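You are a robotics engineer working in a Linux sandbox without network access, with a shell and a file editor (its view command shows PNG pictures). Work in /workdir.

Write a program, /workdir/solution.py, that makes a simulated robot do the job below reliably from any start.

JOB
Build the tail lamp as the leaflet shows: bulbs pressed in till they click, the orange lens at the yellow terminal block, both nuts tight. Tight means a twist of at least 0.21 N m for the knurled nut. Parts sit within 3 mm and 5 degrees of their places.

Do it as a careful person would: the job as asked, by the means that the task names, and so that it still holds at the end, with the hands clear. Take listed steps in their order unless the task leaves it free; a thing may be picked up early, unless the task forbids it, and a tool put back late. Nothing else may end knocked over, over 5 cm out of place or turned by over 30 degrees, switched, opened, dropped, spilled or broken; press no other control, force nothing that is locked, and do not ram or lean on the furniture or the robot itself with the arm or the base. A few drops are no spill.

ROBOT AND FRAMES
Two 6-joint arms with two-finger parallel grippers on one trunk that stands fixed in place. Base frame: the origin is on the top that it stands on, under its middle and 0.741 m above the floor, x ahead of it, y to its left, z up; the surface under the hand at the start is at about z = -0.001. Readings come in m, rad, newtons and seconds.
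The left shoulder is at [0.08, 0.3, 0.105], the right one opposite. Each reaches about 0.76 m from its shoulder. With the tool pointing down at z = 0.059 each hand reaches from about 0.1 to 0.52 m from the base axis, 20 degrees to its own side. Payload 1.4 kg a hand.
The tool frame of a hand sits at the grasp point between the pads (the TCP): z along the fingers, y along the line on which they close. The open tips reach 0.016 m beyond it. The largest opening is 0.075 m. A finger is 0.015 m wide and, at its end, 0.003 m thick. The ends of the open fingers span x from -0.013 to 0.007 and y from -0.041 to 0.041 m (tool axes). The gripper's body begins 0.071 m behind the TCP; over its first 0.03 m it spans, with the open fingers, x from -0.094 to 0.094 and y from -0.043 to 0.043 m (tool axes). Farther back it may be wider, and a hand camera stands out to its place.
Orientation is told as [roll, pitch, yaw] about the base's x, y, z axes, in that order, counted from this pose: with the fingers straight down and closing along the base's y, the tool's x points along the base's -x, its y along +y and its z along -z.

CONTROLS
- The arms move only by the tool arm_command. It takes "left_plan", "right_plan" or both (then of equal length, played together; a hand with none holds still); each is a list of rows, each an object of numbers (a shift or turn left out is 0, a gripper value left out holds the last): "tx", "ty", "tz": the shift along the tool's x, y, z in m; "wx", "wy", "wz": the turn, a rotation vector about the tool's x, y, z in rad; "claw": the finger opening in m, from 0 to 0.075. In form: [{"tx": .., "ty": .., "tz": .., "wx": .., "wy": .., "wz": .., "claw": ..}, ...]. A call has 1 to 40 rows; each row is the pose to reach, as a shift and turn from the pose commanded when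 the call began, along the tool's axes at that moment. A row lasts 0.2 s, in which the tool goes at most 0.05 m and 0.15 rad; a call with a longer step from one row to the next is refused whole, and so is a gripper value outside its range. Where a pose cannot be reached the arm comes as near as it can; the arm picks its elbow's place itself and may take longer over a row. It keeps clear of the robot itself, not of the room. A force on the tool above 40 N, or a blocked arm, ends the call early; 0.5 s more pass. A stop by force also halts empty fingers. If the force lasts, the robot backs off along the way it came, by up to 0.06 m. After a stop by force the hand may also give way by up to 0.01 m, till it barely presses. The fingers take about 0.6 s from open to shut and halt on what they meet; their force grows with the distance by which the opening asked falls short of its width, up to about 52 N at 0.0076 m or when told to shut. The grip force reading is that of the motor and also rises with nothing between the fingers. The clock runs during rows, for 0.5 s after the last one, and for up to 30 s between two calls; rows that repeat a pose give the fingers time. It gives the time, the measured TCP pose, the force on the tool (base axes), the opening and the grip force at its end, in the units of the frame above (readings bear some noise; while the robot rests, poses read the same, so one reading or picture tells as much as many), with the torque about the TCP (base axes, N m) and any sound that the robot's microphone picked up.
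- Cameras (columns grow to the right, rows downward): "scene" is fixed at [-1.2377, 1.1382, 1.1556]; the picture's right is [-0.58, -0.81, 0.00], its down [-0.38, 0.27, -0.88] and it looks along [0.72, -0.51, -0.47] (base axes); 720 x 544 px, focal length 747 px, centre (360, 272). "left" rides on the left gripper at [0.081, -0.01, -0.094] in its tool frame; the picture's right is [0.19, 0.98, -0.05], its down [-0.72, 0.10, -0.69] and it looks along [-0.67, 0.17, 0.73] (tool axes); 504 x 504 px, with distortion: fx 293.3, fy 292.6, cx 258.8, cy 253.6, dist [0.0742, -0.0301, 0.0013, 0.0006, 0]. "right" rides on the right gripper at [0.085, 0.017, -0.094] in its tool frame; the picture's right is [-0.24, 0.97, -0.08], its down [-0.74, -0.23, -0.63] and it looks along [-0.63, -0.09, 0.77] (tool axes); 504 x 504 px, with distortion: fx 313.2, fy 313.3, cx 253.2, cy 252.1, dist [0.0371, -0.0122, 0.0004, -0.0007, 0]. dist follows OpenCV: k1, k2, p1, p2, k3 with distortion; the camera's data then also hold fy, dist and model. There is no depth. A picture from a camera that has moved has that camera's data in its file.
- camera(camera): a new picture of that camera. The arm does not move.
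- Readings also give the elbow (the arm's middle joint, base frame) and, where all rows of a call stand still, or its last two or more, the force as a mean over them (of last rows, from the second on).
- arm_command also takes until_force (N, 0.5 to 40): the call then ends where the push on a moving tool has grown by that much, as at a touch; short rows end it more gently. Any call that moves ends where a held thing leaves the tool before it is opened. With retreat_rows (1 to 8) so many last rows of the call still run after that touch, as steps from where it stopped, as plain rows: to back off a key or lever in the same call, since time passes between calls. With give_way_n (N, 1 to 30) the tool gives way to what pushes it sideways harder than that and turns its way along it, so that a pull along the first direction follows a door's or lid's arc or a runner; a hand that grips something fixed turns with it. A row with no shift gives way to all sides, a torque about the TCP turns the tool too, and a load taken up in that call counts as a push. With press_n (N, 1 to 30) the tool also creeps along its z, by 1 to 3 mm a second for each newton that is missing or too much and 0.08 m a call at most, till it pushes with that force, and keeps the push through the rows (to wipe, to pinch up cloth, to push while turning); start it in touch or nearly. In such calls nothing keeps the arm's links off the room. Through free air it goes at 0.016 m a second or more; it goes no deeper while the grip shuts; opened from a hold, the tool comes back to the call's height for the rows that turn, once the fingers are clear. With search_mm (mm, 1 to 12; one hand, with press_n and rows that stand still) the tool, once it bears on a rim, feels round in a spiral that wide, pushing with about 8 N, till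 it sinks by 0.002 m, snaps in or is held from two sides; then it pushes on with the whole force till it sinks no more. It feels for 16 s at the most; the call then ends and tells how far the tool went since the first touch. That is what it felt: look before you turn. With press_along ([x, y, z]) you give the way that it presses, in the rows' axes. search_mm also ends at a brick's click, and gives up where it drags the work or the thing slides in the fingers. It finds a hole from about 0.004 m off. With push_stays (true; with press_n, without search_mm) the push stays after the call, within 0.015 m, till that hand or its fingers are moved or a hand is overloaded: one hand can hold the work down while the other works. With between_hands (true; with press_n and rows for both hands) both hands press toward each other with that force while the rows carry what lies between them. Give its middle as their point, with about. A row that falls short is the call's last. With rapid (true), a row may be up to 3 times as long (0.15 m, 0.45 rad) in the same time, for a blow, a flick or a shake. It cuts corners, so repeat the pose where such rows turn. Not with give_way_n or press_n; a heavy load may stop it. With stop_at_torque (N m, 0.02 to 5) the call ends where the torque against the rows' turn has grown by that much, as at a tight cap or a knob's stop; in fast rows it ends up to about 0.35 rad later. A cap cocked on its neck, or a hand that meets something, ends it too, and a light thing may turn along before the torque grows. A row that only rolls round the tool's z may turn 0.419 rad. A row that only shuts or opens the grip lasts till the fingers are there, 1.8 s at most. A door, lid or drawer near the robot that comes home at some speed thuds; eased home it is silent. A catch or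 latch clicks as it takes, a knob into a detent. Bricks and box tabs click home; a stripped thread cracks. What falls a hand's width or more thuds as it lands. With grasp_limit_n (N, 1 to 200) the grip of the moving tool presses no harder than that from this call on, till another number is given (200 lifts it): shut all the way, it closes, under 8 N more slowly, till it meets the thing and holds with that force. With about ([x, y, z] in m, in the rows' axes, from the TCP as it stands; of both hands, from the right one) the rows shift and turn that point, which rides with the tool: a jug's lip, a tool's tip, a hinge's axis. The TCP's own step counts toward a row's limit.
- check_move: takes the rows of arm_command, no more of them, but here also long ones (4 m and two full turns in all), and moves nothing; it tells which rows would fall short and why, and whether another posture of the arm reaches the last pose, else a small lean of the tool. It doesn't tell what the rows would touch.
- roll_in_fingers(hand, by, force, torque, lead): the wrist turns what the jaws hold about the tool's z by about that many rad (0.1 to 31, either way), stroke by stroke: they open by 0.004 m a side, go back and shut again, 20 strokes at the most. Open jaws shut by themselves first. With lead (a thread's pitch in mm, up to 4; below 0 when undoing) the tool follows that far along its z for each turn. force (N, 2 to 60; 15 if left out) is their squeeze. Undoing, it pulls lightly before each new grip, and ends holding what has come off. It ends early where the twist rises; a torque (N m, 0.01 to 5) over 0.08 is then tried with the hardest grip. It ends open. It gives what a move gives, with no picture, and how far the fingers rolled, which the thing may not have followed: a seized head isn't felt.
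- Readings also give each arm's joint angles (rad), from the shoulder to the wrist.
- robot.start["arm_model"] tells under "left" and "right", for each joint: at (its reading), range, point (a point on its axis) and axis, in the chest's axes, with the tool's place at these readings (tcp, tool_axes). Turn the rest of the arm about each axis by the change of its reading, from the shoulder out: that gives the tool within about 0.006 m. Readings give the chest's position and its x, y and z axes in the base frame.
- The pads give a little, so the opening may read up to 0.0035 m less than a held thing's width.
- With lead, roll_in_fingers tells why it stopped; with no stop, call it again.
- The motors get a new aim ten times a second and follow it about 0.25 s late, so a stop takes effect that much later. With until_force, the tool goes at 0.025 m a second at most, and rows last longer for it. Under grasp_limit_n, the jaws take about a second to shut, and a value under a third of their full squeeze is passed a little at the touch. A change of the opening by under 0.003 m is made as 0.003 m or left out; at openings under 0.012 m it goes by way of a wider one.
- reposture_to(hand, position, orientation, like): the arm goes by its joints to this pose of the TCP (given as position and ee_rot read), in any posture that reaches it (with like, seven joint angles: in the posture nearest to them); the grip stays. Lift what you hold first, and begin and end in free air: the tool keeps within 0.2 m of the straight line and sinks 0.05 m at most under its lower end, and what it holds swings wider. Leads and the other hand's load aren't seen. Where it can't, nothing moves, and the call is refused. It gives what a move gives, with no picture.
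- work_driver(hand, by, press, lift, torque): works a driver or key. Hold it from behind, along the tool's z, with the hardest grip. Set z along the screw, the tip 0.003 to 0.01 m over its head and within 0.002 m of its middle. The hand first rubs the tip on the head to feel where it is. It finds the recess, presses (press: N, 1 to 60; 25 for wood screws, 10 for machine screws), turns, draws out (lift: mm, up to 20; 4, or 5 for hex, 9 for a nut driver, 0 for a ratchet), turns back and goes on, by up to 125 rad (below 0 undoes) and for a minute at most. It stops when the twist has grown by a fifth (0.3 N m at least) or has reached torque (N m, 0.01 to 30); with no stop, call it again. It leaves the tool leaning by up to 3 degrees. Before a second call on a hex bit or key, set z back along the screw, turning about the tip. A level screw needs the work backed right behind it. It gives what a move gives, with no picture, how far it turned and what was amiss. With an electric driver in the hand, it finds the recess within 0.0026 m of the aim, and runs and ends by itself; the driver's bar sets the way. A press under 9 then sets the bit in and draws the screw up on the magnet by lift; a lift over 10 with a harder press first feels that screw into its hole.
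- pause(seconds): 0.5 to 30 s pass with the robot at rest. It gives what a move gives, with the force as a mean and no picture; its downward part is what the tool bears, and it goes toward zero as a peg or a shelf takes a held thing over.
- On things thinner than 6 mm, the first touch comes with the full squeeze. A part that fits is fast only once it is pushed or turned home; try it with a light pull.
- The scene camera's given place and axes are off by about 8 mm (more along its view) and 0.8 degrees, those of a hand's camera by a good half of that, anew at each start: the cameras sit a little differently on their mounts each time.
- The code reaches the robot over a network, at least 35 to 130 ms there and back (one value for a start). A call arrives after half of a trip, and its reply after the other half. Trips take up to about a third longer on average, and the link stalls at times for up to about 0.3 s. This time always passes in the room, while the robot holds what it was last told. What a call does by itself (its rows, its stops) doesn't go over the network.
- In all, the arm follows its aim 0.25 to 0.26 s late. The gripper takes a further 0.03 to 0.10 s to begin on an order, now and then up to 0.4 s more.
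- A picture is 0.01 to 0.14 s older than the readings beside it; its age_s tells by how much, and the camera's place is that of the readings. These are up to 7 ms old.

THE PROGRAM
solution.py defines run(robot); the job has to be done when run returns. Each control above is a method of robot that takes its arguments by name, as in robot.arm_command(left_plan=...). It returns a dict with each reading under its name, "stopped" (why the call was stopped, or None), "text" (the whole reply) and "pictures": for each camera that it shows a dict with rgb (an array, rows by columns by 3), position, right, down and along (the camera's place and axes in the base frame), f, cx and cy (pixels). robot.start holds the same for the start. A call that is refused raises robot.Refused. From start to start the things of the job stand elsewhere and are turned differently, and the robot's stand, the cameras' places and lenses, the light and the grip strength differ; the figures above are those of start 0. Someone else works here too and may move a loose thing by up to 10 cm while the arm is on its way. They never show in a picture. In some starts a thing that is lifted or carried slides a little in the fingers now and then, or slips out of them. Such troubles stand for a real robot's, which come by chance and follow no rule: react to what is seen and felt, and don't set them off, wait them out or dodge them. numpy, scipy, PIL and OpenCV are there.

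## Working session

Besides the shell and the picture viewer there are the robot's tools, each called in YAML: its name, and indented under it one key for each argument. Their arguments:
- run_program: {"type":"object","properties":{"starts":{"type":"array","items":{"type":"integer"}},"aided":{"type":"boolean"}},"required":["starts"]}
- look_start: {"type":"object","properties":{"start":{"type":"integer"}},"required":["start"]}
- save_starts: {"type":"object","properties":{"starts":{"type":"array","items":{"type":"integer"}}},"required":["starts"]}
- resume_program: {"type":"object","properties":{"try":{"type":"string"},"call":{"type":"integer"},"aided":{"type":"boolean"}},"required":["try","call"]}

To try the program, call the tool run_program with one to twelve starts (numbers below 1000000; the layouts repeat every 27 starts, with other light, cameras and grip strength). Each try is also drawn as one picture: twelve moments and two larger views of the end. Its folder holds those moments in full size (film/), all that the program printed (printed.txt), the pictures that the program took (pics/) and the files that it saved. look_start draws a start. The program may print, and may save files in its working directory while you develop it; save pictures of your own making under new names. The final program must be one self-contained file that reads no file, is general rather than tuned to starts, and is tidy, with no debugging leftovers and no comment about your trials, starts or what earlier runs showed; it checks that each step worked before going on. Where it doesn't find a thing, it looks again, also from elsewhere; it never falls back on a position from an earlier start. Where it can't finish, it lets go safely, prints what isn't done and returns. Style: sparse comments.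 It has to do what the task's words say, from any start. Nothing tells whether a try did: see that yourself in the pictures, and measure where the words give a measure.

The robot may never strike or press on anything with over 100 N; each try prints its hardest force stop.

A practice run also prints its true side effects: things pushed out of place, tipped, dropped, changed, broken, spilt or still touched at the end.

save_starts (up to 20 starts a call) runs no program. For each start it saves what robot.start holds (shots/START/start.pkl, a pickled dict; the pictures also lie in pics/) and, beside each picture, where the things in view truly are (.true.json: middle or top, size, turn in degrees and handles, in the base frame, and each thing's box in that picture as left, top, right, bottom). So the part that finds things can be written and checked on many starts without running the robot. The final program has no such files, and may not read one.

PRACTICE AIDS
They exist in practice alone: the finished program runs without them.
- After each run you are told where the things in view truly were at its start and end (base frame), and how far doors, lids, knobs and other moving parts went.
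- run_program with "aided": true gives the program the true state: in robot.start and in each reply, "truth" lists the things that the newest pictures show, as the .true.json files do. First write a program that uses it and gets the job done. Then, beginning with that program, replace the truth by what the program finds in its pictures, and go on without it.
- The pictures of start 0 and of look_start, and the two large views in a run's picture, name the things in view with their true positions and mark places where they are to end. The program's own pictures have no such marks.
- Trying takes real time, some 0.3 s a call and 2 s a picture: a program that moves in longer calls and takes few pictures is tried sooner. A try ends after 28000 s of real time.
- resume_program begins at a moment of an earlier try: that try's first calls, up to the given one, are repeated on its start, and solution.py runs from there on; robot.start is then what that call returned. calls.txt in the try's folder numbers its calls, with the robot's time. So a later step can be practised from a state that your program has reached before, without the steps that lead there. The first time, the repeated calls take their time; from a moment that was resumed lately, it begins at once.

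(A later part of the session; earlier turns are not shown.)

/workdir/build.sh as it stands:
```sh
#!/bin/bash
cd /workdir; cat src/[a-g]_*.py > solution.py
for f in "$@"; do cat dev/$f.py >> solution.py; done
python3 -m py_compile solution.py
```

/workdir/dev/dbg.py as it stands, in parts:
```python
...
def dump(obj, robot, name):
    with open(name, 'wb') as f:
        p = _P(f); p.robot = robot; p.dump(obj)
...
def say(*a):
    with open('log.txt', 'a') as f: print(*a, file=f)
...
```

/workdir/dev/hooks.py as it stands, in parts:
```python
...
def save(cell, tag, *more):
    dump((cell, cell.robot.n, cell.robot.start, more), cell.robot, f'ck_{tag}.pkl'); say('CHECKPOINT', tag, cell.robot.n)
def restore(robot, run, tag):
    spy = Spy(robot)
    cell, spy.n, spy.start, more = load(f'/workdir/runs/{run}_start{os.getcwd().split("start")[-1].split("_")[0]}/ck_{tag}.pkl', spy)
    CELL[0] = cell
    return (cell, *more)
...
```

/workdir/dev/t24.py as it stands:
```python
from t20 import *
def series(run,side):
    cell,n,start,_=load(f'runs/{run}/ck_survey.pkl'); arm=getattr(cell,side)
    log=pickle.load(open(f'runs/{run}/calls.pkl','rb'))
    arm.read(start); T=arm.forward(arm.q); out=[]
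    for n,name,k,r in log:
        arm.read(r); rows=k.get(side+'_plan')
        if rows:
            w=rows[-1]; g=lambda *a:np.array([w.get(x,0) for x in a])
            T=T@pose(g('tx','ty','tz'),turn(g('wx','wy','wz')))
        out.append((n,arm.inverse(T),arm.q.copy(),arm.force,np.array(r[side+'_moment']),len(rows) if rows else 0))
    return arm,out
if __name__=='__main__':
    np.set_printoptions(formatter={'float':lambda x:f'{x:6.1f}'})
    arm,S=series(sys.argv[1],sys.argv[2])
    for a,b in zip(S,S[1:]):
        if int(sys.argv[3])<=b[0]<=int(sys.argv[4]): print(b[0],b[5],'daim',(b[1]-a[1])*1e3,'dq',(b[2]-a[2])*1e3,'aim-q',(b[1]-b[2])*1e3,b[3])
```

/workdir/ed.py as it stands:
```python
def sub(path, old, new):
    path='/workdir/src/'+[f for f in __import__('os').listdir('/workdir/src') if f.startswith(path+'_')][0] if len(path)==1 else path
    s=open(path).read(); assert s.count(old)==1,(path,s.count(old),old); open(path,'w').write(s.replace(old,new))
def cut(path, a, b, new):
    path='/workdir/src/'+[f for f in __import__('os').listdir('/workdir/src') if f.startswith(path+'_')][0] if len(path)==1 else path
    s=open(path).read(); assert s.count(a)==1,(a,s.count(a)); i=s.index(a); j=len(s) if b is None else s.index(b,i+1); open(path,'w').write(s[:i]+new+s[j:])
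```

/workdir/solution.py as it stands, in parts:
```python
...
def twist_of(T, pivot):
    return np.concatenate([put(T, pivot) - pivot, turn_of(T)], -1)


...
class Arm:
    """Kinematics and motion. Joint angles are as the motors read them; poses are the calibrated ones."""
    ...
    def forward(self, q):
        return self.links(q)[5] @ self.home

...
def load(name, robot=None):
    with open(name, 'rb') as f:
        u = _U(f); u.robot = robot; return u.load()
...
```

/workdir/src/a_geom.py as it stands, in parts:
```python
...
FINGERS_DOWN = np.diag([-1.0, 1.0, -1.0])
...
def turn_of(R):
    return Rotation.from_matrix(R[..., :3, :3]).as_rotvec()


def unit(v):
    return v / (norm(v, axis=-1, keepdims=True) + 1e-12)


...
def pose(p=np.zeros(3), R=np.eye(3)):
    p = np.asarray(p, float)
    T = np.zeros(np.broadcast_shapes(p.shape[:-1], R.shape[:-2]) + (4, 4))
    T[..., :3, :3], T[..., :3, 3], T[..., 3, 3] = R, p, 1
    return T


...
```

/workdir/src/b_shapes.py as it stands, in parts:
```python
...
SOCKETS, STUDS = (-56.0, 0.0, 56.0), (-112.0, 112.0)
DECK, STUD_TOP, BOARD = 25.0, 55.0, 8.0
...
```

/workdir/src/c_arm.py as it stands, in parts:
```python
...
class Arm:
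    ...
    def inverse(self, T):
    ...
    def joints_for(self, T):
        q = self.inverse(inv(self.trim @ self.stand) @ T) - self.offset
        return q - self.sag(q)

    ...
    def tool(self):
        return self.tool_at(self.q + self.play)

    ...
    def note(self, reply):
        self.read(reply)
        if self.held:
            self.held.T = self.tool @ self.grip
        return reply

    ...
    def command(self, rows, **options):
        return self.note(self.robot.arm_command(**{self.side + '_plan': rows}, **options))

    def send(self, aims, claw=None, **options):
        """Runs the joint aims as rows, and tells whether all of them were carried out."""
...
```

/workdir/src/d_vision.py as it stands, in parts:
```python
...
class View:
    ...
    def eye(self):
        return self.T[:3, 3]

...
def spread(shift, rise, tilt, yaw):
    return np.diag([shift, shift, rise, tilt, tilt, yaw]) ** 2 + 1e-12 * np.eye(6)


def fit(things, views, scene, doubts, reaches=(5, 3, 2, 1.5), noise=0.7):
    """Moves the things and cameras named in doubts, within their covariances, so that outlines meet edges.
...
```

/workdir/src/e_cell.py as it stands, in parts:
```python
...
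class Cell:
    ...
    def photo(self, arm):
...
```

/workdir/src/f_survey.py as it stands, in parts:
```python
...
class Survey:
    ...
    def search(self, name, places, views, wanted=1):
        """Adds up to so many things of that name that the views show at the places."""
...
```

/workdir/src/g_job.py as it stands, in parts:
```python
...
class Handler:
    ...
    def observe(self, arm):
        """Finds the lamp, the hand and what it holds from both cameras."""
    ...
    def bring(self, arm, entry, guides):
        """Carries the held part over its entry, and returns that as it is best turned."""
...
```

View /workdir/v/b.png

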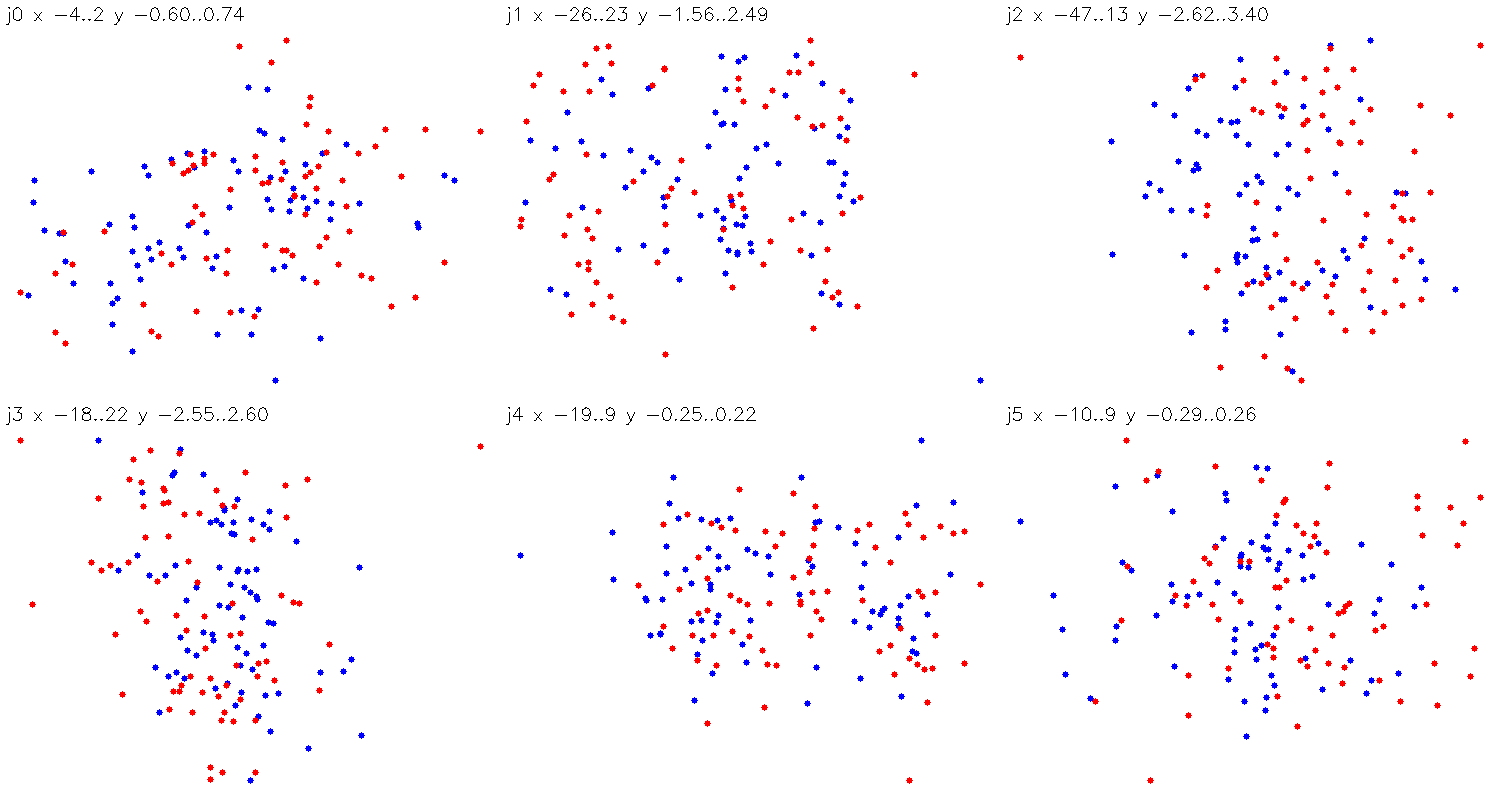

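```bash
cd /workdir && cat > dev/t25.py <<'EOF'
from t24 import *
np.set_printoptions(formatter={'float':lambda x:f'{x:6.1f}'})
arm,S=series('015_start5','right')
log=pickle.load(open(f'runs/015_start5/calls.pkl','rb'))
D=[]
for (a,b),l in zip(zip(S,S[1:]),log[1:]):
    ja=np.array(l[3]['right_joint angles'])[Arm.JOINTS]
    if b[0]>104: D.append(b[2]-ja)
    if 133<=b[0]<=158:
        A,B=arm.forward(a[2]),arm.forward(b[2]); C,E=arm.forward(a[1]),arm.forward(b[1])
        print(b[0],l[3]['time_s'],(b[2]-ja)*1e3,'cmd',twist_of(E@inv(C),C[:3,3])*1e3,'read',twist_of(B@inv(A),A[:3,3])*1e3, round(B[2,3]*1e3,1))
print(np.std(D,0)*1e4)
EOF
OMP_NUM_THREADS=1 python3 dev/t25.py; sed -n '/def run/,$p' runs/007_start1/solution.py | head -50
```

```text
133 183.4 [   1.4    0.4   -1.0    0.4   -0.6    0.3] cmd [   2.5   -1.3    1.6   -5.4  -19.3   -4.4] read [  -0.9   -0.4    1.3   -0.3   -2.9    2.2] 80.3
134 184.2 [   1.1   -0.9    0.8   -1.1   -0.2    1.2] cmd [   1.8    1.7   -1.4   -2.7   -8.0   -0.5] read [   1.6   -0.9    0.1   -2.7   -6.5   -3.9] 80.4
135 185.1 [   0.8    0.9   -2.5    1.4    0.3   -0.7] cmd [  -2.8    1.7   -5.0    2.2   23.2   12.7] read [  -1.0    2.1   -0.3    7.6    6.0    8.0] 80.1
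136 185.9 [   1.2   -1.0   -0.7   -0.8    1.3    1.8] cmd [   1.2   -2.9    6.5    1.0  -17.8  -17.7] read [   1.6   -1.0    0.6   -0.4   -3.8   -9.1] 80.7
137 186.6 [   0.7   -0.7   -0.8    0.5   -0.0    0.2] cmd [  -2.6    1.5   -4.5    3.8   22.4   17.3] read [  -1.0    0.3   -0.1    2.7    6.5    6.0] 80.6
138 187.4 [   0.7    1.3   -2.0    2.1    0.8   -0.1] cmd [  -0.2   -0.2   -0.1   -1.0    1.7   -4.4] read [  -0.5    0.3   -0.3    0.4    3.8   -0.9] 80.3
139 188.2 [   0.6    0.7   -1.9    2.6   -0.2   -0.2] cmd [   2.3   -1.1    5.1    2.4  -18.0   -5.3] read [   0.4   -0.6    0.2   -2.3   -2.7    1.2] 80.5
140 188.9 [  -0.3   -0.2   -1.3    2.0   -1.2    1.6] cmd [  -0.2    2.3   -1.7    3.0    7.9   -5.1] read [  -1.0    0.2    0.0    0.3    2.9   -5.2] 80.5
141 189.7 [   0.3    1.1    0.0    0.6   -1.0   -1.4] cmd [   2.3   -0.7    0.4   -4.9  -15.8    9.2] read [   1.9    1.2    0.8    2.6  -13.8    2.0] 81.3
142 190.5 [   0.3   -0.5   -0.0   -0.4    0.9    0.2] cmd [  -2.0   -3.8   -3.1  -18.5    6.6   -6.3] read [  -0.6   -2.7   -0.4  -10.7    4.0   -1.2] 80.9
143 191.3 [   0.4    0.7   -1.3    1.2    1.0    1.3] cmd [  -1.0    5.0   -1.7   15.1   16.2    5.5] read [  -1.2    1.3   -0.1    4.6    5.3    1.7] 80.8
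144 192.0 [  -0.4   -0.7    0.7   -2.1   -0.4    1.1] cmd [   3.0   -1.2   -0.1   -8.3  -18.9    2.0] read [   1.4   -0.4    1.4   -0.6   -6.7    5.0] 82.2
147 193.2 [  -0.5    2.3   -4.1    3.0   -1.4   -0.4] cmd [  -1.4    0.8   -0.9    1.2   11.8  -12.6] read [  -0.3    2.4    2.8    8.0   -0.8   -7.0] 85.0
148 194.0 [   1.1   -0.2    1.0   -1.2    0.7    0.2] cmd [   0.2   -4.9   -6.2  -28.5   -5.6    0.4] read [   1.1   -3.3   -3.7  -15.8   -7.1   -2.5] 81.3
149 194.8 [  -1.1    2.2   -3.2    1.7   -0.8    0.2] cmd [  -0.8    5.0    4.8   26.2    7.1    5.6] read [   0.5    0.7    0.1    5.7    6.2   -1.1] 81.4
150 195.6 [   0.3    0.4   -0.7    0.6    1.0   -0.5] cmd [  -1.9   -0.9   -2.5   -0.9   14.5    9.8] read [  -2.1    1.0    0.3    8.3   12.7    5.9] 81.7
151 196.4 [  -0.4    1.8   -4.4    3.2   -0.4    0.6] cmd [   2.3   -1.6   -0.6   -9.0  -12.0  -10.2] read [  -0.1   -0.4   -1.1   -4.3   -2.5   -0.8] 80.6
152 197.3 [  -0.2    1.1   -3.6    2.4    1.4    0.8] cmd [   2.1    1.3    2.1    3.6  -12.5   -2.3] read [   0.9   -0.5   -0.4   -3.6   -5.4   -1.7] 80.2
153 198.1 [  -1.0    1.2   -2.5    2.9    0.1    0.1] cmd [  -1.3    0.8    2.9   13.5    2.0    2.3] read [   0.5   -0.2    0.2   -0.1   -1.0   -0.3] 80.4
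154 198.8 [  -0.9    1.6   -4.6    2.8   -1.3    0.1] cmd [  -1.4    1.0   -2.0   -1.4   13.9    3.1] read [  -0.8    0.5   -0.1    2.5    4.6    1.4] 80.3
155 199.6 [  -0.8   -2.3    3.9   -2.1   -0.5    0.7] cmd [   2.4   -0.9    4.9    2.5  -18.7   -4.2] read [   0.8   -0.1    0.6    1.4   -5.9   -1.7] 80.9
156 200.4 [  -0.4    1.6   -1.9    1.8   -0.4    0.3] cmd [  -3.3   -1.2   -8.2  -12.2   21.8    3.2] read [  -1.0   -0.1   -2.1   -3.4    6.1    1.7] 78.8
157 201.2 [   1.0   -1.3    1.7   -0.0    1.3    1.8] cmd [   3.3    1.0   12.0   19.3  -27.6   -3.6] read [   1.2    0.7    0.9    2.9  -10.9   -2.1] 79.7
158 201.9 [  -0.5   -1.6    2.9   -2.0   -0.1    1.1] cmd [  -1.8   -4.0   -4.7  -16.5    3.5   -1.5] read [  -0.2   -1.1   -1.5   -2.0    0.2    0.0] 78.2
[   6.5   12.4   19.6   14.6    9.3    8.1]
def run(robot):
    np.set_printoptions(suppress=True, linewidth=200)
    import pickle
    L = Arm(robot, 'left')
    p0 = np.array([0.27, 0.14, 0.12]); R0 = rpy(0, 0, 0)
    L.go(p0, R0)
    q0, _ = L.chain.ik(p0, R0, L.q)
    log = []
    def goq(q, wig):
        rows = []
        for a in wig:
            p, R = L.chain.fk(q + np.array([0, 0, 0, 0, 0, a]))
            d = L.cR.T @ (p - L.cp); w = logr(L.cR.T @ R)
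            rows.append(dict(zip(('tx', 'ty', 'tz', 'wx', 'wy', 'wz'), map(float, np.r_[d, w]))))
        L.take(robot.arm_command(left_plan=rows)); L.cp, L.cR = p, R
        pp, RR, A, P = L.chain.fk(L.q, True)
        tau = np.cross(A, pp - P) @ L.o['left_contact_force'] + A @ L.o['left_moment']
        log.append((q.copy(), L.q.copy(), L.chain.ik(L.p, L.R, L.q)[0], tau))
    seq = np.r_[np.arange(0, 40, 1.5), np.arange(40, -40, -3), np.arange(-40, 0, 5)] * 1e-3
    for wig in ([0.012, 0], [0.03, 0], [0.015, -0.015, 0.015, 0]):
        for a in seq: goq(q0 + a * np.array([1, 1, -1, 1, 1, 1]), wig)
    pickle.dump((q0, log), open('log.pkl', 'wb'))
```

```bash
cd /workdir && cat > dev/t25.py <<'EOF'
from t24 import *
np.set_printoptions(formatter={'float':lambda x:f'{x:5.0f}'})
arm,S=series('015_start5','right')
log=pickle.load(open(f'runs/015_start5/calls.pkl','rb'))
q0=None
for b,l in zip(S,log):
    ja=np.array(l[3]['right_joint angles'])[Arm.JOINTS]
    if 104<=b[0]<=160:
        if q0 is None: q0=ja
        print(b[0],'aim',(b[1]-q0)*1e3,'joints',(ja-q0)*1e3,'ik',(b[2]-q0)*1e3)
EOF
OMP_NUM_THREADS=1 python3 dev/t25.py
```

```text
104 aim [   -5   -13    -4   -12    -9    -9] joints [    0     0     0     0     0     0] ik [   -1     0    -2     2     0     1]
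105 aim [   -2   -11    -1    -2   -13   -12] joints [    1    -2    12     0    -4    -5] ik [    1    -1    12    -0    -3    -4]
106 aim [   -0   -13   -17    -3     6     1] joints [    3    -2    10    -5     7     0] ik [    3    -1     9    -3     7    -0]
107 aim [    1   -17     4    -5    11     3] joints [    3    -2    16    -7    10     2] ik [    4    -1    13    -5    11     2]
108 aim [    1   -19    -4    -6    -6    -2] joints [    1    -7    24   -12     3     0] ik [    1    -5    20    -8     5     0]
109 aim [   -0   -21     0    -9   -18   -11] joints [    1    -9    26   -14    -9    -2] ik [    2    -8    25   -12    -9    -2]
110 aim [    0   -24    -7   -11     4    -5] joints [    3    -9    14    -8     3     0] ik [    3    -9    11    -7     2    -1]
111 aim [    1   -11     7    -8    11    -5] joints [    3    -9    19   -10     5    -2] ik [    3    -7    15    -9     6    -0]
112 aim [    1   -10    -3     2    -8    -4] joints [    1    -9    17   -10     0    -3] ik [    1    -7    15    -9    -1    -4]
113 aim [   -0   -10    -3     4   -14     3] joints [    1    -9    17    -5    -7    -2] ik [    2    -8    16    -4    -7    -1]
114 aim [    0     2   -14    -3     7     4] joints [    1    -7    16    -5     2     0] ik [    2    -7    15    -7     2     0]
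115 aim [   -0     4    -4    -5   -10    -2] joints [    0    -5    14    -3    -4    -2] ik [   -0    -5    15    -4    -4     0]
116 aim [   -1    -7    -4   -12   -17   -10] joints [    1    -5    14    -7    -9    -5] ik [    1    -5    14    -7    -7    -5]
119 aim [   -1    -7    -4    -6     3     3] joints [    0    -5    12    -7     0    -2] ik [   -0    -5    12    -6    -0    -1]
120 aim [   -1    -7     7    -6   -18    -2] joints [    0    -5    14     0   -12    -3] ik [   -0    -3    10     2   -10    -3]
121 aim [   -1     8   -22     0    -2    -3] joints [    0     5   -16     4    -5    -3] ik [   -0     5   -15     5    -4    -3]
122 aim [   -1     1    -1     2   -16    -3] joints [    1     5    -7     7   -11    -2] ik [    1     4    -6     7   -11    -3]
123 aim [   -1     0    -1     3     5     4] joints [    1     5     0     7     2     0] ik [    2     7    -4    11     1    -1]
124 aim [    0     2   -23     6     8    -1] joints [    1     5   -19    16     5     0] ik [    2     7   -21    17     6     0]
125 aim [   -0    17    -9    10   -11    -9] joints [    1     9   -14    14    -4    -3] ik [    1    11   -18    17    -3    -3]
126 aim [   -0     7    -6    10   -14    -4] joints [   -2     9    10    -1    -5    -3] ik [   -1     9    10    -1    -6    -3]
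127 aim [   -2   -15     1    -2   -25    -4] joints [    0     9    10    -1    -7    -3] ik [   -1    10     7     1    -6    -2]
128 aim [   -2   -17    -1    -1    -8    -3] joints [    1     7    12    -3    -4    -3] ik [    1     6    12    -4    -5    -3]
129 aim [   -1   -21     3    -4     2     4] joints [   -2     3    12    -3    -5    -2] ik [   -2     5     7     1    -5    -1]
130 aim [   -2   -21    -1    -1   -23    -2] joints [    0     0    12    -5   -12    -2] ik [    0     1    11    -3   -10    -1]
133 aim [   -1   -26     2    -4    -3    -2] joints [    1    -5    16    -3    -7    -2] ik [    2    -5    15    -3    -8    -2]
134 aim [    0   -15   -10    -3     5    -2] joints [    0    -5    16    -3     0    -2] ik [    1    -6    17    -4    -0    -1]
135 aim [   -0    -4   -10    -4   -19   -10] joints [    1    -4    16    -8   -11    -5] ik [    2    -3    14    -7   -11    -6]
136 aim [    0   -26     2    -6     1     4] joints [   -2    -5    17    -8    -7    -2] ik [   -1    -6    16    -9    -6    -0]
137 aim [   -2   -16     3    -7   -25    -9] joints [   -2    -5    17    -8   -14    -5] ik [   -1    -6    16    -7   -14    -5]
138 aim [   -2   -16     3    -6   -25    -4] joints [   -2    -5    16    -8   -18    -3] ik [   -1    -4    14    -6   -17    -3]
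139 aim [   -2   -27     2    -6   -10    -3] joints [   -2    -5    16    -7   -14    -5] ik [   -1    -4    14    -4   -14    -5]
140 aim [   -2   -16   -10    -4   -16     4] joints [    0    -5    17    -7   -14     0] ik [   -0    -5    16    -5   -15     2]
141 aim [   -1   -17   -10    -5    -3    -9] joints [    1    -7    14   -12    -4     0] ik [    1    -6    14   -11    -5    -1]
142 aim [   -0   -17     1     3     2    -2] joints [    0    -5    14     0    -4    -2] ik [    0    -5    14    -0    -3    -2]
143 aim [   -1    -3   -16     0   -20    -3] joints [    1    -5    14    -3   -11    -2] ik [    1    -4    13    -2   -10    -1]
144 aim [   -0    -3   -16    -1    -1    -9] joints [    1    -4     7     4    -5    -9] ik [    1    -5     8     2    -5    -8]
147 aim [   -1     2   -21     2    -8     5] joints [    3    -5    -2     2    -5     2] ik [    2    -3    -6     5    -6     2]
148 aim [    0     5    -4     4    10     1] joints [    1    -4     9     2     7     0] ik [    2    -4    10     1     8     0]
149 aim [    0     4   -19     1   -10     0] joints [    0    -4     9    -1     0     0] ik [   -1    -2     6     1    -1     0]
150 aim [   -2     5   -10     1   -24    -8] joints [   -2    -4     9    -1   -18    -2] ik [   -2    -4     8    -0   -17    -2]
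151 aim [   -2     5    -9     0    -7    -2] joints [    0    -5    16    -5   -12    -2] ik [   -0    -3    12    -2   -12    -1]
152 aim [   -1     6   -18    -0     2    -2] joints [    0    -4    16    -5    -7    -2] ik [   -0    -3    12    -3    -6    -1]
153 aim [   -1    -7    -6   -10    -7    -1] joints [    0    -4    14    -5    -5    -2] ik [   -1    -3    12    -2    -5    -2]
154 aim [   -2     4   -18    -1   -18    -2] joints [    0    -4    16    -5    -9    -2] ik [   -1    -2    11    -2   -10    -2]
155 aim [   -2    -6   -19    -1    -3    -2] joints [    0    -4    12    -5    -5    -2] ik [   -1    -6    16    -7    -6    -1]
156 aim [   -2     3    -4    -4   -16    -1] joints [    0    -4    19    -8    -9    -2] ik [   -0    -2    17    -6    -9    -2]
157 aim [   -1   -17   -14    -4    -1    -2] joints [    0    -5    19   -14    -2    -2] ik [    1    -6    21   -14    -1    -0]
158 aim [   -0   -24    14   -10     4    -1] joints [    1    -9    31   -19     0    -2] ik [    1   -11    34   -21    -0    -1]
```

```bash
cd /workdir && python3 - <<'EOF'
from ed import sub,cut
sub('c','''        keys = ('tx', 'ty', 'tz', 'wx', 'wy', 'wz')
        return [dict(zip(keys, row)) for row in np.c_[relative[:, :3, 3], turn_of(relative)].round(7).tolist()]''','''        turns = turn_of(relative)
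        for before, v in zip(turns, turns[1:]):
            if norm(v - before) > np.pi:
                v -= 2 * np.pi * unit(v)
        keys = ('tx', 'ty', 'tz', 'wx', 'wy', 'wz')
        return [dict(zip(keys, row)) for row in np.c_[relative[:, :3, 3], turns].round(7).tolist()]''')
EOF
cat > dev/r_p2.py <<'EOF'
def run(robot):
    cell, = restore(robot, '015', 'picked'); H = Handler(cell); arm = cell.right; k = cell.k; robot = cell.robot
    H.bring(arm, pose((STUD_TOP + 8) * k * Z), np.outer(STUDS, X)); H.observe(arm)
    t = arm.held; out = []; eye = cell.photo(cell.left).T
    def rec(tag):
        a = (arm.q.copy(), np.array(arm.reply['right_joint angles'])[Arm.JOINTS])
        arm.note(robot.pause(seconds=1))
        v = cell.photo(cell.left); v.T = eye
        fit([t], [v], cell.things, {t: spread(.003, .003, .02, .02)})
        out.append((tag, arm.aim.copy(), *a, arm.q.copy(), np.array(arm.reply['right_joint angles'])[Arm.JOINTS], arm.joints_for(t.T @ inv(arm.grip)), cell.left.inverse(pose(arm.reply['left_position'], Rotation.from_euler('xyz', arm.reply['left_ee_rot']).as_matrix() @ FINGERS_DOWN))))
    for i in range(3): rec('rest')
    for i in range(4): arm.send([arm.aim]); rec('null')
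    for j in (0, 4, 2, 1):
        for s in [-1] * 7 + [1] * 11:
            arm.send([arm.aim + np.eye(6)[j] * s * (0.002 if j == 0 else 0.003)]); rec(j)
    pickle.dump(out, open('out.pkl', 'wb'))
EOF
./build.sh dbg hooks r_p2
```

```text
(no output)
```

resume_program:
  try: "015_start5"
  call: 97

```text
start 5: the program ran to its end; ended at 349 s after 241 calls; force stops 0; side effects: tl reflector is still touched; picture: runs/016_start5/film.png
truly, at the start (base frame, m): lamp housing middle [0.282, 0.136, 0.035], turned -95.0 degrees; reflector plate middle [0.244, -0.298, 0.019], turned -95.0 degrees; cork gasket middle [0.318, -0.302, 0.02], turned 87.0 degrees; lamp bezel middle [0.392, -0.312, 0.018], turned 85.0 degrees; red lens middle [0.477, 0.256, 0.022], turned -10.0 degrees; white lens middle [0.396, 0.111, 0.022], turned 103.0 degrees; push-in bulb middle [0.317, 0.313, 0.026], turned 53.0 degrees; push-in bulb middle [0.35, 0.325, 0.018], turned -150.0 degrees; push-in bulb middle [0.548, 0.349, 0.01], turned -128.0 degrees; knurled nut middle [0.322, 0.423, 0.009], turned 39.0 degrees; knurled nut middle [0.436, 0.388, 0.016], turned -129.0 degrees; plate board middle [0.313, -0.304, 0.008], turned -95.0 degrees; lamp board middle [0.361, 0.199, 0.008], turned -95.0 degrees; tail lamp leaflet middle [0.631, -0.063, 0.133], turned -96.0 degrees
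truly, at the end (base frame, m): lamp housing middle [0.282, 0.136, 0.035], turned -95.0 degrees; reflector plate middle [0.286, 0.132, 0.08], turned -95.0 degrees; cork gasket middle [0.318, -0.302, 0.02], turned 87.0 degrees; lamp bezel middle [0.392, -0.312, 0.018], turned 85.0 degrees; orange lens middle [0.388, 0.03, 0.022], turned 129.0 degrees; red lens middle [0.477, 0.256, 0.022], turned -10.0 degrees; white lens middle [0.396, 0.111, 0.022], turned 103.0 degrees; push-in bulb middle [0.317, 0.313, 0.026], turned 53.0 degrees; push-in bulb middle [0.35, 0.325, 0.018], turned -150.0 degrees; push-in bulb middle [0.548, 0.349, 0.01], turned -128.0 degrees; knurled nut middle [0.322, 0.423, 0.009], turned 39.0 degrees; knurled nut middle [0.436, 0.388, 0.016], turned -129.0 degrees; lamp board middle [0.361, 0.199, 0.008], turned -95.0 degrees; tail lamp leaflet middle [0.631, -0.063, 0.133], turned -96.0 degrees; plate board middle [0.313, -0.304, 0.008], turned -95.0 degrees
```

```bash
cd /workdir && cat > dev/t26.py <<'EOF'
import pickle,numpy as np,sys
np.set_printoptions(formatter={'float':lambda x:f'{x:5.1f}'},linewidth=220)
O=pickle.load(open(sys.argv[1],'rb')); o0=O[0]
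for o in O: print(str(o[0])[:1],'aim',int(round((o[1]-o0[1])[o[0]]*1e3)) if not isinstance(o[0],str) else 0,'\tq',(o[2]-o0[4])*1e3,'later',(o[4]-o0[4])*1e3,'vis',(o[6]-o0[6])*1e3)
print(np.std([o[7] for o in O],0)*1e4)
EOF
python3 dev/t26.py runs/016_start5/out.pkl
```

```text
r aim 0 	q [  0.0   0.3  -1.3   1.0   0.0   0.0] later [  0.0   0.0   0.0   0.0   0.0   0.0] vis [  0.0   0.0   0.0   0.0   0.0   0.0]
r aim 0 	q [  0.0   0.0   0.0   0.0   0.0   0.0] later [  0.0   0.0   0.0   0.0   0.0   0.0] vis [ -0.3   0.6  -1.2   0.9  -1.1  -0.3]
r aim 0 	q [  0.0   0.0   0.0   0.0   0.0   0.0] later [  0.0   0.0   0.0   0.0   0.0   0.0] vis [ -0.2   0.6  -1.2   0.8  -1.0  -0.2]
n aim 0 	q [  0.0   0.0   0.0   0.0   0.0   0.0] later [  0.0   0.0   0.0   0.0   0.0   0.0] vis [ -0.3   0.7  -1.4   1.0  -0.9  -0.3]
n aim 0 	q [  0.0   0.0   0.0   0.0   0.0   0.0] later [  0.0   0.0   0.0   0.0   0.0   0.0] vis [ -0.0   0.2  -0.4   0.3  -0.2  -0.1]
n aim 0 	q [  0.0   0.0   0.0   0.0   0.0   0.0] later [  0.0   0.0   0.0   0.0   0.0   0.0] vis [ -0.1   0.8  -1.5   1.0  -0.6   0.1]
n aim 0 	q [  0.0   0.0   0.0   0.0   0.0   0.0] later [  0.0   0.0   0.0   0.0   0.0   0.0] vis [ -0.2   0.7  -1.4   1.0  -0.7  -0.3]
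0 aim -2 	q [ -1.1  -0.2  -1.1  -0.4  -1.0  -0.9] later [ -0.4   2.4  -5.0   2.7  -0.1  -0.3] vis [ -0.4   1.6  -3.5   1.2  -1.4  -0.9]
0 aim -4 	q [ -3.1  -1.1   2.0  -2.6  -1.0  -0.9] later [ -1.7   1.5  -3.0   1.5   0.1   0.3] vis [ -0.3   1.7  -3.8   1.3  -1.2  -0.7]
0 aim -6 	q [ -2.6   0.9  -1.0  -4.4   0.1  -0.1] later [ -2.6   1.1  -1.6  -3.9   0.1  -0.1] vis [ -0.4   4.5  -9.5   2.1  -1.3  -0.8]
0 aim -8 	q [ -4.0   3.5  -8.3   0.3   0.3   0.5] later [ -4.0   3.7  -9.0   0.8   0.3   0.5] vis [ -0.6   4.0  -9.9   1.4  -1.4  -1.1]
0 aim -10 	q [ -5.4   2.8  -8.1  -1.1  -0.4   1.2] later [ -5.2   2.5  -7.5  -1.4  -0.3   1.4] vis [ -0.5   6.4 -15.0   4.0  -1.2  -0.1]
0 aim -12 	q [ -5.9   4.4 -10.9   0.2  -0.5   0.8] later [ -5.9   4.6 -11.6   0.7  -0.5   0.8] vis [ -1.0   7.4 -17.0   4.6  -2.3  -0.4]
0 aim -14 	q [ -6.7   3.8 -10.2   0.1  -0.5   0.9] later [ -6.7   3.8 -10.2   0.1  -0.5   0.9] vis [ -1.4   7.2 -16.7   4.3  -1.4  -0.2]
0 aim -12 	q [ -7.6   4.7 -12.3   1.3  -0.7   0.1] later [ -7.4   4.2 -11.0   0.5  -0.6   0.3] vis [ -2.4   7.4 -16.9   4.5  -2.5  -0.5]
0 aim -10 	q [ -6.9   4.1 -10.8   0.3  -0.5   0.7] later [ -6.9   4.1 -10.8   0.3  -0.5   0.7] vis [ -2.1   7.1 -16.2   4.2  -1.4  -0.2]
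0 aim -8 	q [ -6.6   9.3 -19.4   2.4   0.1   1.2] later [ -6.6   9.4 -20.1   2.9   0.1   1.2] vis [ -1.8  11.1 -23.1   4.9   0.3  -0.0]
0 aim -6 	q [ -4.6   9.8 -20.6   3.1   0.1   1.2] later [ -4.6   9.6 -20.0   2.6   0.1   1.2] vis [ -2.1  12.0 -25.2   6.2  -1.4  -0.6]
0 aim -4 	q [ -4.1  16.8 -35.2  13.6   1.1   0.4] later [ -3.2  19.2 -38.7  16.4   2.2   1.1] vis [ -2.0  20.5 -41.7  18.0   0.4   0.0]
0 aim -2 	q [ -2.4  17.9 -36.5  15.6   1.9  -0.1] later [ -2.4  17.9 -36.5  15.6   1.9  -0.1] vis [ -2.2  20.6 -42.1  18.2  -0.3  -0.3]
0 aim 0 	q [ -1.7  15.5 -32.9  12.5   1.3   0.8] later [ -1.5  17.9 -36.8  15.9   2.1   0.8] vis [ -1.6  21.1 -43.0  18.9   0.1  -0.4]
0 aim 2 	q [  2.2  18.6 -38.9  16.7   3.2   1.5] later [  2.1  17.9 -37.6  16.1   3.4   2.4] vis [  1.7  21.2 -43.1  19.3   1.7   1.3]
0 aim 4 	q [  2.1  17.9 -37.6  16.1   3.4   2.4] later [  2.1  17.7 -37.0  15.6   3.4   2.4] vis [  1.4  21.4 -43.5  19.4   0.8   0.7]
0 aim 6 	q [  3.0  15.8 -24.2   8.4   2.2   0.0] later [  3.0  15.8 -24.2   8.4   2.2   0.0] vis [  3.1  21.2 -33.6  15.5   1.4  -0.3]
0 aim 8 	q [  7.4  18.7 -29.3  12.4   3.3   1.2] later [  7.4  18.7 -29.3  12.4   3.3   1.2] vis [  6.6  21.8 -34.7  16.5   1.4  -0.2]
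4 aim -3 	q [ 11.0  17.6 -26.2  10.4   3.2   0.8] later [ 10.5  17.9 -27.0  11.1   3.1   0.3] vis [ 10.3  21.1 -33.5  15.3   1.3  -0.3]
4 aim -6 	q [  8.4  17.3 -25.5   9.9  -1.4   0.2] later [  8.1  17.1 -25.6  10.1  -1.2   0.9] vis [ 10.1  21.4 -33.9  15.6  -1.5  -0.5]
4 aim -9 	q [  9.8  17.2 -25.7  10.0  -1.0   1.6] later [  9.8  17.2 -25.7  10.0  -1.0   1.6] vis [ 10.4  21.3 -33.9  15.6  -0.9  -0.2]
4 aim -12 	q [ 11.1  18.5 -28.6  12.2   0.1   0.8] later [ 11.1  18.4 -27.9  11.6   0.1   0.8] vis [ 10.4  21.4 -33.9  15.6  -1.4  -0.4]
4 aim -15 	q [  9.9  16.7 -23.3   8.6  -2.2   0.6] later [ 10.2  17.2 -25.0   9.8  -2.1   0.9] vis [ 10.2  22.0 -34.3  16.2  -2.2  -0.7]
4 aim -18 	q [ 10.6  16.8 -24.6   9.9  -2.2   0.3] later [ 10.6  16.8 -24.6   9.9  -2.2   0.3] vis [ 10.3  21.8 -33.9  16.0  -1.8  -0.7]
4 aim -21 	q [ 10.6  16.8 -24.6   9.9  -2.2   0.3] later [ 10.6  16.8 -24.6   9.9  -2.2   0.3] vis [ 10.0  22.3 -34.7  16.6  -2.5  -0.9]
4 aim -18 	q [ 10.7  16.4 -24.0   9.6  -2.2   0.5] later [ 10.7  16.4 -24.0   9.6  -2.2   0.5] vis [ 10.0  22.6 -35.3  16.9  -2.9  -1.0]
4 aim -15 	q [ 10.7  16.4 -24.0   9.6  -2.2   0.5] later [ 10.7  16.4 -24.0   9.6  -2.2   0.5] vis [  9.9  22.5 -35.2  16.9  -3.1  -1.1]
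4 aim -12 	q [  9.7  18.5 -28.1  12.4  -1.6   1.4] later [  9.7  18.3 -27.4  11.9  -1.6   1.4] vis [ 10.3  22.4 -35.0  16.8  -1.9  -0.7]
4 aim -9 	q [  9.7  18.3 -27.4  11.9  -1.6   1.4] later [  9.7  18.3 -27.4  11.9  -1.6   1.4] vis [ 10.1  22.7 -35.7  17.2  -2.6  -1.0]
4 aim -6 	q [ 10.3  14.7 -14.1   1.1  -1.4   0.1] later [ 10.3  14.7 -14.1   1.1  -1.4   0.1] vis [ 10.3  23.1 -29.3  11.5  -1.7  -0.3]
4 aim -3 	q [ 10.0  16.0 -16.1   2.4  -0.6   1.7] later [  9.5  16.2 -16.9   3.1  -0.7   1.2] vis [ 10.6  22.6 -28.2  10.7  -0.8  -0.2]
4 aim 0 	q [  9.5  16.2 -16.9   3.1  -0.7   1.2] later [  9.5  16.2 -16.9   3.1  -0.7   1.2] vis [ 10.4  23.1 -29.2  11.3  -1.6  -0.3]
4 aim 3 	q [  8.5  17.2 -22.2   7.8   6.5  -0.7] later [  9.9  19.4 -25.0  10.2   7.3  -0.5] vis [ 11.3  21.9 -28.5  11.8   7.8  -0.4]
4 aim 6 	q [  9.5  19.2 -24.3   9.4   7.7   1.0] later [  9.5  19.3 -24.9   9.9   7.7   1.0] vis [ 11.1  22.4 -29.6  12.5   7.2  -0.6]
4 aim 9 	q [  8.0  19.4 -24.7   9.8   7.4  -0.4] later [  8.0  19.4 -24.7   9.8   7.4  -0.4] vis [ 11.0  22.1 -28.8  11.9   7.1  -0.9]
4 aim 12 	q [  8.0  16.4 -19.3   7.4  15.2   0.6] later [  9.2  15.9 -18.6   7.0  15.2   0.8] vis [ 10.4  23.3 -31.2  15.3  13.0  -1.7]
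2 aim -3 	q [ 10.0  17.3 -30.4  12.2  14.8   0.2] later [  9.8  17.8 -31.7  13.0  14.8   0.0] vis [ 11.2  24.1 -43.4  21.0  15.8   0.0]
2 aim -6 	q [  8.8  17.1 -31.1   8.6  14.8  -0.5] later [  8.2  17.3 -31.0   8.6  14.2   0.8] vis [ 11.3  22.7 -40.8  15.9  16.5  -0.2]
2 aim -9 	q [  9.0  16.7 -29.8   7.8  14.9  -0.3] later [  9.0  16.7 -29.8   7.8  14.9  -0.3] vis [ 11.2  23.5 -42.2  17.0  15.9  -0.3]
2 aim -12 	q [  9.3  17.1 -30.9   8.5  14.9  -0.1] later [  9.3  17.1 -30.9   8.5  14.9  -0.1] vis [ 11.4  23.4 -42.1  16.8  16.6  -0.1]
2 aim -15 	q [  7.5  16.5 -40.6  13.3  14.9   0.8] later [  8.5  16.2 -39.2  12.7  13.7  -0.3] vis [ 11.5  23.2 -51.5  20.9  16.7   0.1]
2 aim -18 	q [  8.5  16.2 -39.2  12.7  13.7  -0.3] later [  8.5  16.2 -39.2  12.7  13.7  -0.3] vis [ 11.5  23.2 -51.6  20.8  16.7   0.3]
2 aim -21 	q [ 10.2  18.2 -37.1   5.1  14.3  -0.2] later [  9.4  17.9 -36.6   4.8  14.6   1.0] vis [ 11.5  23.6 -46.9  12.5  16.9   0.7]
2 aim -18 	q [  9.2  16.0 -30.4   1.5  14.9   0.6] later [  9.1  15.2 -28.7   0.5  14.9   0.5] vis [ 11.4  24.6 -45.2  11.8  16.3   0.2]
2 aim -15 	q [  9.2  17.6 -28.4   2.3  14.6   0.1] later [  9.6  20.2 -32.8   5.8  15.5   0.4] vis [ 11.4  23.7 -38.4  10.3  16.4   0.2]
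2 aim -12 	q [  9.0  20.7 -33.5   6.2  15.4  -0.2] later [  9.0  20.7 -33.5   6.2  15.4  -0.2] vis [ 11.2  24.0 -38.9  10.4  15.4  -0.3]
2 aim -9 	q [  8.7  20.3 -32.4   5.5  15.3  -0.5] later [  8.7  20.1 -31.7   5.0  15.3  -0.5] vis [ 11.1  23.8 -37.9   9.9  15.1  -0.6]
2 aim -6 	q [ 10.2  14.5 -21.5   5.2  16.7   0.4] later [ 10.2  14.7 -22.1   5.7  16.7   0.4] vis [ 11.4  24.5 -40.1  17.7  17.2   0.1]
2 aim -3 	q [ 10.2  14.8 -22.8   6.2  16.7   0.4] later [ 10.2  14.7 -22.1   5.7  16.7   0.4] vis [ 11.6  24.5 -40.2  17.8  17.7   0.2]
2 aim 0 	q [  9.8  17.0 -20.2   4.2  15.6  -0.2] later [  9.8  16.9 -19.6   3.7  15.6  -0.2] vis [ 10.9  24.5 -33.4  13.2  15.2  -1.3]
2 aim 3 	q [ 10.2  19.1 -23.9  10.7  16.7  -0.3] later [ 10.2  19.1 -23.9  10.7  16.7  -0.3] vis [ 10.9  25.2 -34.9  18.4  15.0  -1.2]
2 aim 6 	q [ 10.5  18.7 -24.0  10.7  17.7   0.0] later [ 10.5  18.6 -23.3  10.2  17.7   0.0] vis [ 11.4  24.9 -34.3  18.0  16.5  -0.6]
2 aim 9 	q [  9.5  18.8 -23.4  10.7  16.1   0.9] later [  9.5  19.0 -24.1  11.3  16.1   0.9] vis [ 10.9  25.2 -34.8  18.5  14.9  -1.3]
2 aim 12 	q [ 10.8  17.4 -17.0   8.6  17.1  -0.0] later [ 10.8  17.3 -16.4   8.1  17.1  -0.0] vis [ 11.2  25.4 -31.2  18.5  15.9  -0.5]
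1 aim -3 	q [ 11.3  17.0 -15.0   7.0  17.2   0.5] later [ 10.8  19.1 -19.5  10.2  17.9   1.8] vis [ 11.5  25.1 -30.7  18.0  16.7  -0.4]
1 aim -6 	q [ 11.0  17.1 -16.5   8.4  17.2   0.2] later [ 11.0  17.1 -16.5   8.4  17.2   0.2] vis [ 11.4  25.1 -30.8  18.2  16.4  -0.5]
1 aim -9 	q [ 10.7  17.1 -13.7   7.7  17.4   1.7] later [ 10.7  17.4 -15.0   8.7  17.4   1.7] vis [ 11.5  25.0 -28.2  17.8  16.7  -0.4]
1 aim -12 	q [ 11.2  15.9 -12.8   7.9  17.5   2.1] later [ 11.0  16.1 -12.8   7.7  17.5   1.9] vis [ 11.1  25.7 -29.7  19.6  15.5  -0.8]
1 aim -15 	q [ 10.6  17.5 -13.7   8.7  19.1   1.4] later [ 11.5  15.2  -9.9   6.5  18.4   0.4] vis [ 11.4  24.6 -25.8  17.4  17.0  -0.5]
1 aim -18 	q [ 11.3  15.7 -10.5   7.9  17.9   0.1] later [ 11.5  15.6 -11.2   8.7  17.9   0.2] vis [ 11.5  25.0 -27.3  19.7  16.3  -0.6]
1 aim -21 	q [ 10.4  15.0 -15.1   8.3  16.6  -0.4] later [ 10.4  14.8 -14.4   7.8  16.6  -0.4] vis [ 11.6  23.7 -27.7  17.0  17.0  -0.7]
1 aim -18 	q [  9.1  12.9  -9.6   6.0  16.3   0.2] later [  8.9  13.3 -10.2   6.3  16.2   0.0] vis [ 11.4  23.5 -27.1  17.9  16.6  -1.3]
1 aim -15 	q [  9.7  13.0  -8.5   4.8  16.4   0.8] later [  9.9  13.1  -9.9   6.1  16.4   1.0] vis [ 11.4  23.8 -27.6  18.3  16.6  -1.1]
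1 aim -12 	q [ 10.8  15.2 -17.4  15.5  17.3   1.5] later [ 10.5  12.8 -21.0  16.7  18.4   1.6] vis [ 12.0  23.0 -39.9  30.0  18.7  -0.4]
1 aim -9 	q [ 10.2  11.7 -20.1  15.1  17.6   1.6] later [ 10.5  14.5 -24.3  18.3  18.4   1.7] vis [ 12.1  23.2 -40.1  29.4  19.1  -0.4]
1 aim -6 	q [ 10.0  13.1 -21.4  15.0  17.5   1.4] later [ 10.0  13.2 -22.1  15.5  17.5   1.4] vis [ 11.6  24.2 -42.0  29.6  17.4  -1.1]
1 aim -3 	q [  9.9  15.2 -11.4  11.0  18.8   0.5] later [ 10.1  15.0 -11.5  11.3  18.8   0.7] vis [ 11.7  23.5 -26.1  20.8  17.4  -1.1]
1 aim 0 	q [ 10.6  15.1 -12.0  11.7  18.9   1.1] later [ 10.6  15.1 -12.0  11.7  18.9   1.1] vis [ 11.7  23.9 -26.9  21.3  17.5  -1.0]
1 aim 3 	q [ 10.5  21.2 -24.8  18.4  18.9   1.1] later [ 10.7  17.9 -21.6  14.6  17.9  -0.3] vis [ 11.8  28.5 -42.0  28.2  18.1  -0.7]
1 aim 6 	q [ 10.7  18.0 -22.2  15.1  17.9  -0.3] later [ 11.0  17.1 -20.1  13.3  19.3   2.0] vis [ 11.7  28.9 -42.7  28.7  17.6  -0.8]
1 aim 9 	q [  9.5  25.6 -23.9  19.4  17.0  -0.5] later [ 10.1  24.4 -22.1  18.0  19.0   0.2] vis [ 11.5  34.9 -42.3  31.1  16.8  -1.1]
1 aim 12 	q [ 10.4  24.7 -22.6  18.2  19.0   0.5] later [ 10.4  24.7 -22.6  18.2  19.0   0.5] vis [ 11.5  35.2 -42.8  31.4  16.9  -1.1]
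[  1.6   2.0   3.3   2.3   0.5   2.0]
```

```bash
cd /workdir
grep -v "joints allow" runs/015_start5/log.txt | tail -5 | cut -c1-250; cat > dev/r_p3.py <<'EOF'
def run(robot):
    cell, entry = restore(robot, '015', 'dipped'); H = Handler(cell); arm = cell.right; k = cell.k; robot = cell.robot
    for i in range(2):
        t0 = arm.reply['time_s']
        r = arm.command([{}] * 3, press_n=6, search_mm=4, press_along=(-arm.tool[2, :3]).tolist())
        say(r['time_s'] - t0, arm.force)
        try: H.observe(arm)
        except Setback as e: say(e)
EOF
./build.sh dbg hooks r_p3
```

```text
186   settle right 2.3 -> 6.8 in 12 [ 1.83 -0.55  0.06  1.95 -0.56  0.2 ]
CHECKPOINT aligned 186
  track check_hold reflector 0.91 credit 0.87 [ 0.33 -0.07  0.48  0.03 -2.31 -0.85]
189 observe reflector [ 0.19 -2.91 55.88] ax [-0.09  1.36] yaw 179.96 sup [  0.81 187.     0.98 211.     0.77  18.     0.86 130.  ] trim [ 0.16  0.24 -0.08 -0.49 -1.02 -0.55] grip [-18.34  -0.47  18.71] [ 0.19 15.02 -0.19] H [289.16 137.78]
CHECKPOINT dipped 189
```

resume_program:
  try: "015_start5"
  call: 189

```text
start 5: the program ran to its end; ended at 258 s after 6 calls; force stops 0; side effects: tl reflector is still touched; picture: runs/017_start5/film.png
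truly, at the start (base frame, m): lamp housing middle [0.282, 0.136, 0.035], turned -95.0 degrees; reflector plate middle [0.244, -0.298, 0.019], turned -95.0 degrees; cork gasket middle [0.318, -0.302, 0.02], turned 87.0 degrees; lamp bezel middle [0.392, -0.312, 0.018], turned 85.0 degrees; red lens middle [0.477, 0.256, 0.022], turned -10.0 degrees; white lens middle [0.396, 0.111, 0.022], turned 103.0 degrees; push-in bulb middle [0.317, 0.313, 0.026], turned 53.0 degrees; push-in bulb middle [0.35, 0.325, 0.018], turned -150.0 degrees; push-in bulb middle [0.548, 0.349, 0.01], turned -128.0 degrees; knurled nut middle [0.322, 0.423, 0.009], turned 39.0 degrees; knurled nut middle [0.436, 0.388, 0.016], turned -129.0 degrees; plate board middle [0.313, -0.304, 0.008], turned -95.0 degrees; lamp board middle [0.361, 0.199, 0.008], turned -95.0 degrees; tail lamp leaflet middle [0.631, -0.063, 0.133], turned -96.0 degrees
truly, at the end (base frame, m): lamp housing middle [0.282, 0.136, 0.035], turned -95.0 degrees; reflector plate middle [0.287, 0.138, 0.065], turned -96.0 degrees; cork gasket middle [0.318, -0.302, 0.02], turned 87.0 degrees; lamp bezel middle [0.392, -0.312, 0.018], turned 85.0 degrees; orange lens middle [0.388, 0.03, 0.022], turned 129.0 degrees; red lens middle [0.477, 0.256, 0.022], turned -10.0 degrees; white lens middle [0.396, 0.111, 0.022], turned 103.0 degrees; push-in bulb middle [0.317, 0.313, 0.026], turned 53.0 degrees; push-in bulb middle [0.35, 0.325, 0.018], turned -149.0 degrees; push-in bulb middle [0.548, 0.349, 0.01], turned -128.0 degrees; knurled nut middle [0.322, 0.423, 0.009], turned 39.0 degrees; knurled nut middle [0.436, 0.388, 0.016], turned -129.0 degrees; lamp board middle [0.361, 0.199, 0.008], turned -95.0 degrees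; tail lamp leaflet middle [0.631, -0.063, 0.133], turned -96.0 degrees; plate board middle [0.313, -0.304, 0.008], turned -95.0 degrees
```

resume_program:
  try: "015_start7"
  call: 189

```text
start 7: the program ran to its end; ended at 265 s after 6 calls; force stops 0; side effects: tl reflector is still touched; picture: runs/018_start7/film.png
truly, at the start (base frame, m): lamp housing middle [0.25, 0.168, 0.026], turned -91.0 degrees; reflector plate middle [0.234, -0.27, 0.012], turned -91.0 degrees; cork gasket middle [0.316, -0.272, 0.013], turned 89.0 degrees; lamp bezel middle [0.399, -0.273, 0.011], turned -90.0 degrees; orange lens middle [0.335, 0.045, 0.013], turned 32.0 degrees; red lens middle [0.456, 0.286, 0.01], turned -131.0 degrees; white lens middle [0.343, 0.171, 0.013], turned 56.0 degrees; push-in bulb middle [0.322, 0.337, 0.017], turned 26.0 degrees; push-in bulb middle [0.36, 0.302, 0.01], turned -25.0 degrees; knurled nut middle [0.403, 0.439, 0.001], turned 44.0 degrees; lamp board middle [0.32, 0.233, 0.001], turned -91.0 degrees; plate board middle [0.311, -0.272, 0.001], turned -91.0 degrees; tail lamp leaflet middle [0.611, 0.089, 0.125], turned -91.0 degrees
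truly, at the end (base frame, m): lamp housing middle [0.25, 0.168, 0.026], turned -91.0 degrees; reflector plate middle [0.256, 0.171, 0.054], turned -92.0 degrees; cork gasket middle [0.316, -0.272, 0.013], turned 89.0 degrees; lamp bezel middle [0.399, -0.273, 0.011], turned -90.0 degrees; orange lens middle [0.335, 0.045, 0.013], turned 32.0 degrees; red lens middle [0.456, 0.286, 0.01], turned -131.0 degrees; white lens middle [0.343, 0.171, 0.013], turned 56.0 degrees; push-in bulb middle [0.322, 0.337, 0.017], turned 26.0 degrees; push-in bulb middle [0.358, 0.297, 0.01], turned -91.0 degrees; knurled nut middle [0.224, 0.408, 0.008], turned -65.0 degrees; knurled nut middle [0.403, 0.439, 0.001], turned 44.0 degrees; lamp board middle [0.32, 0.233, 0.001], turned -91.0 degrees; tail lamp leaflet middle [0.611, 0.089, 0.125], turned -91.0 degrees; plate board middle [0.311, -0.272, 0.001], turned -91.0 degrees
```

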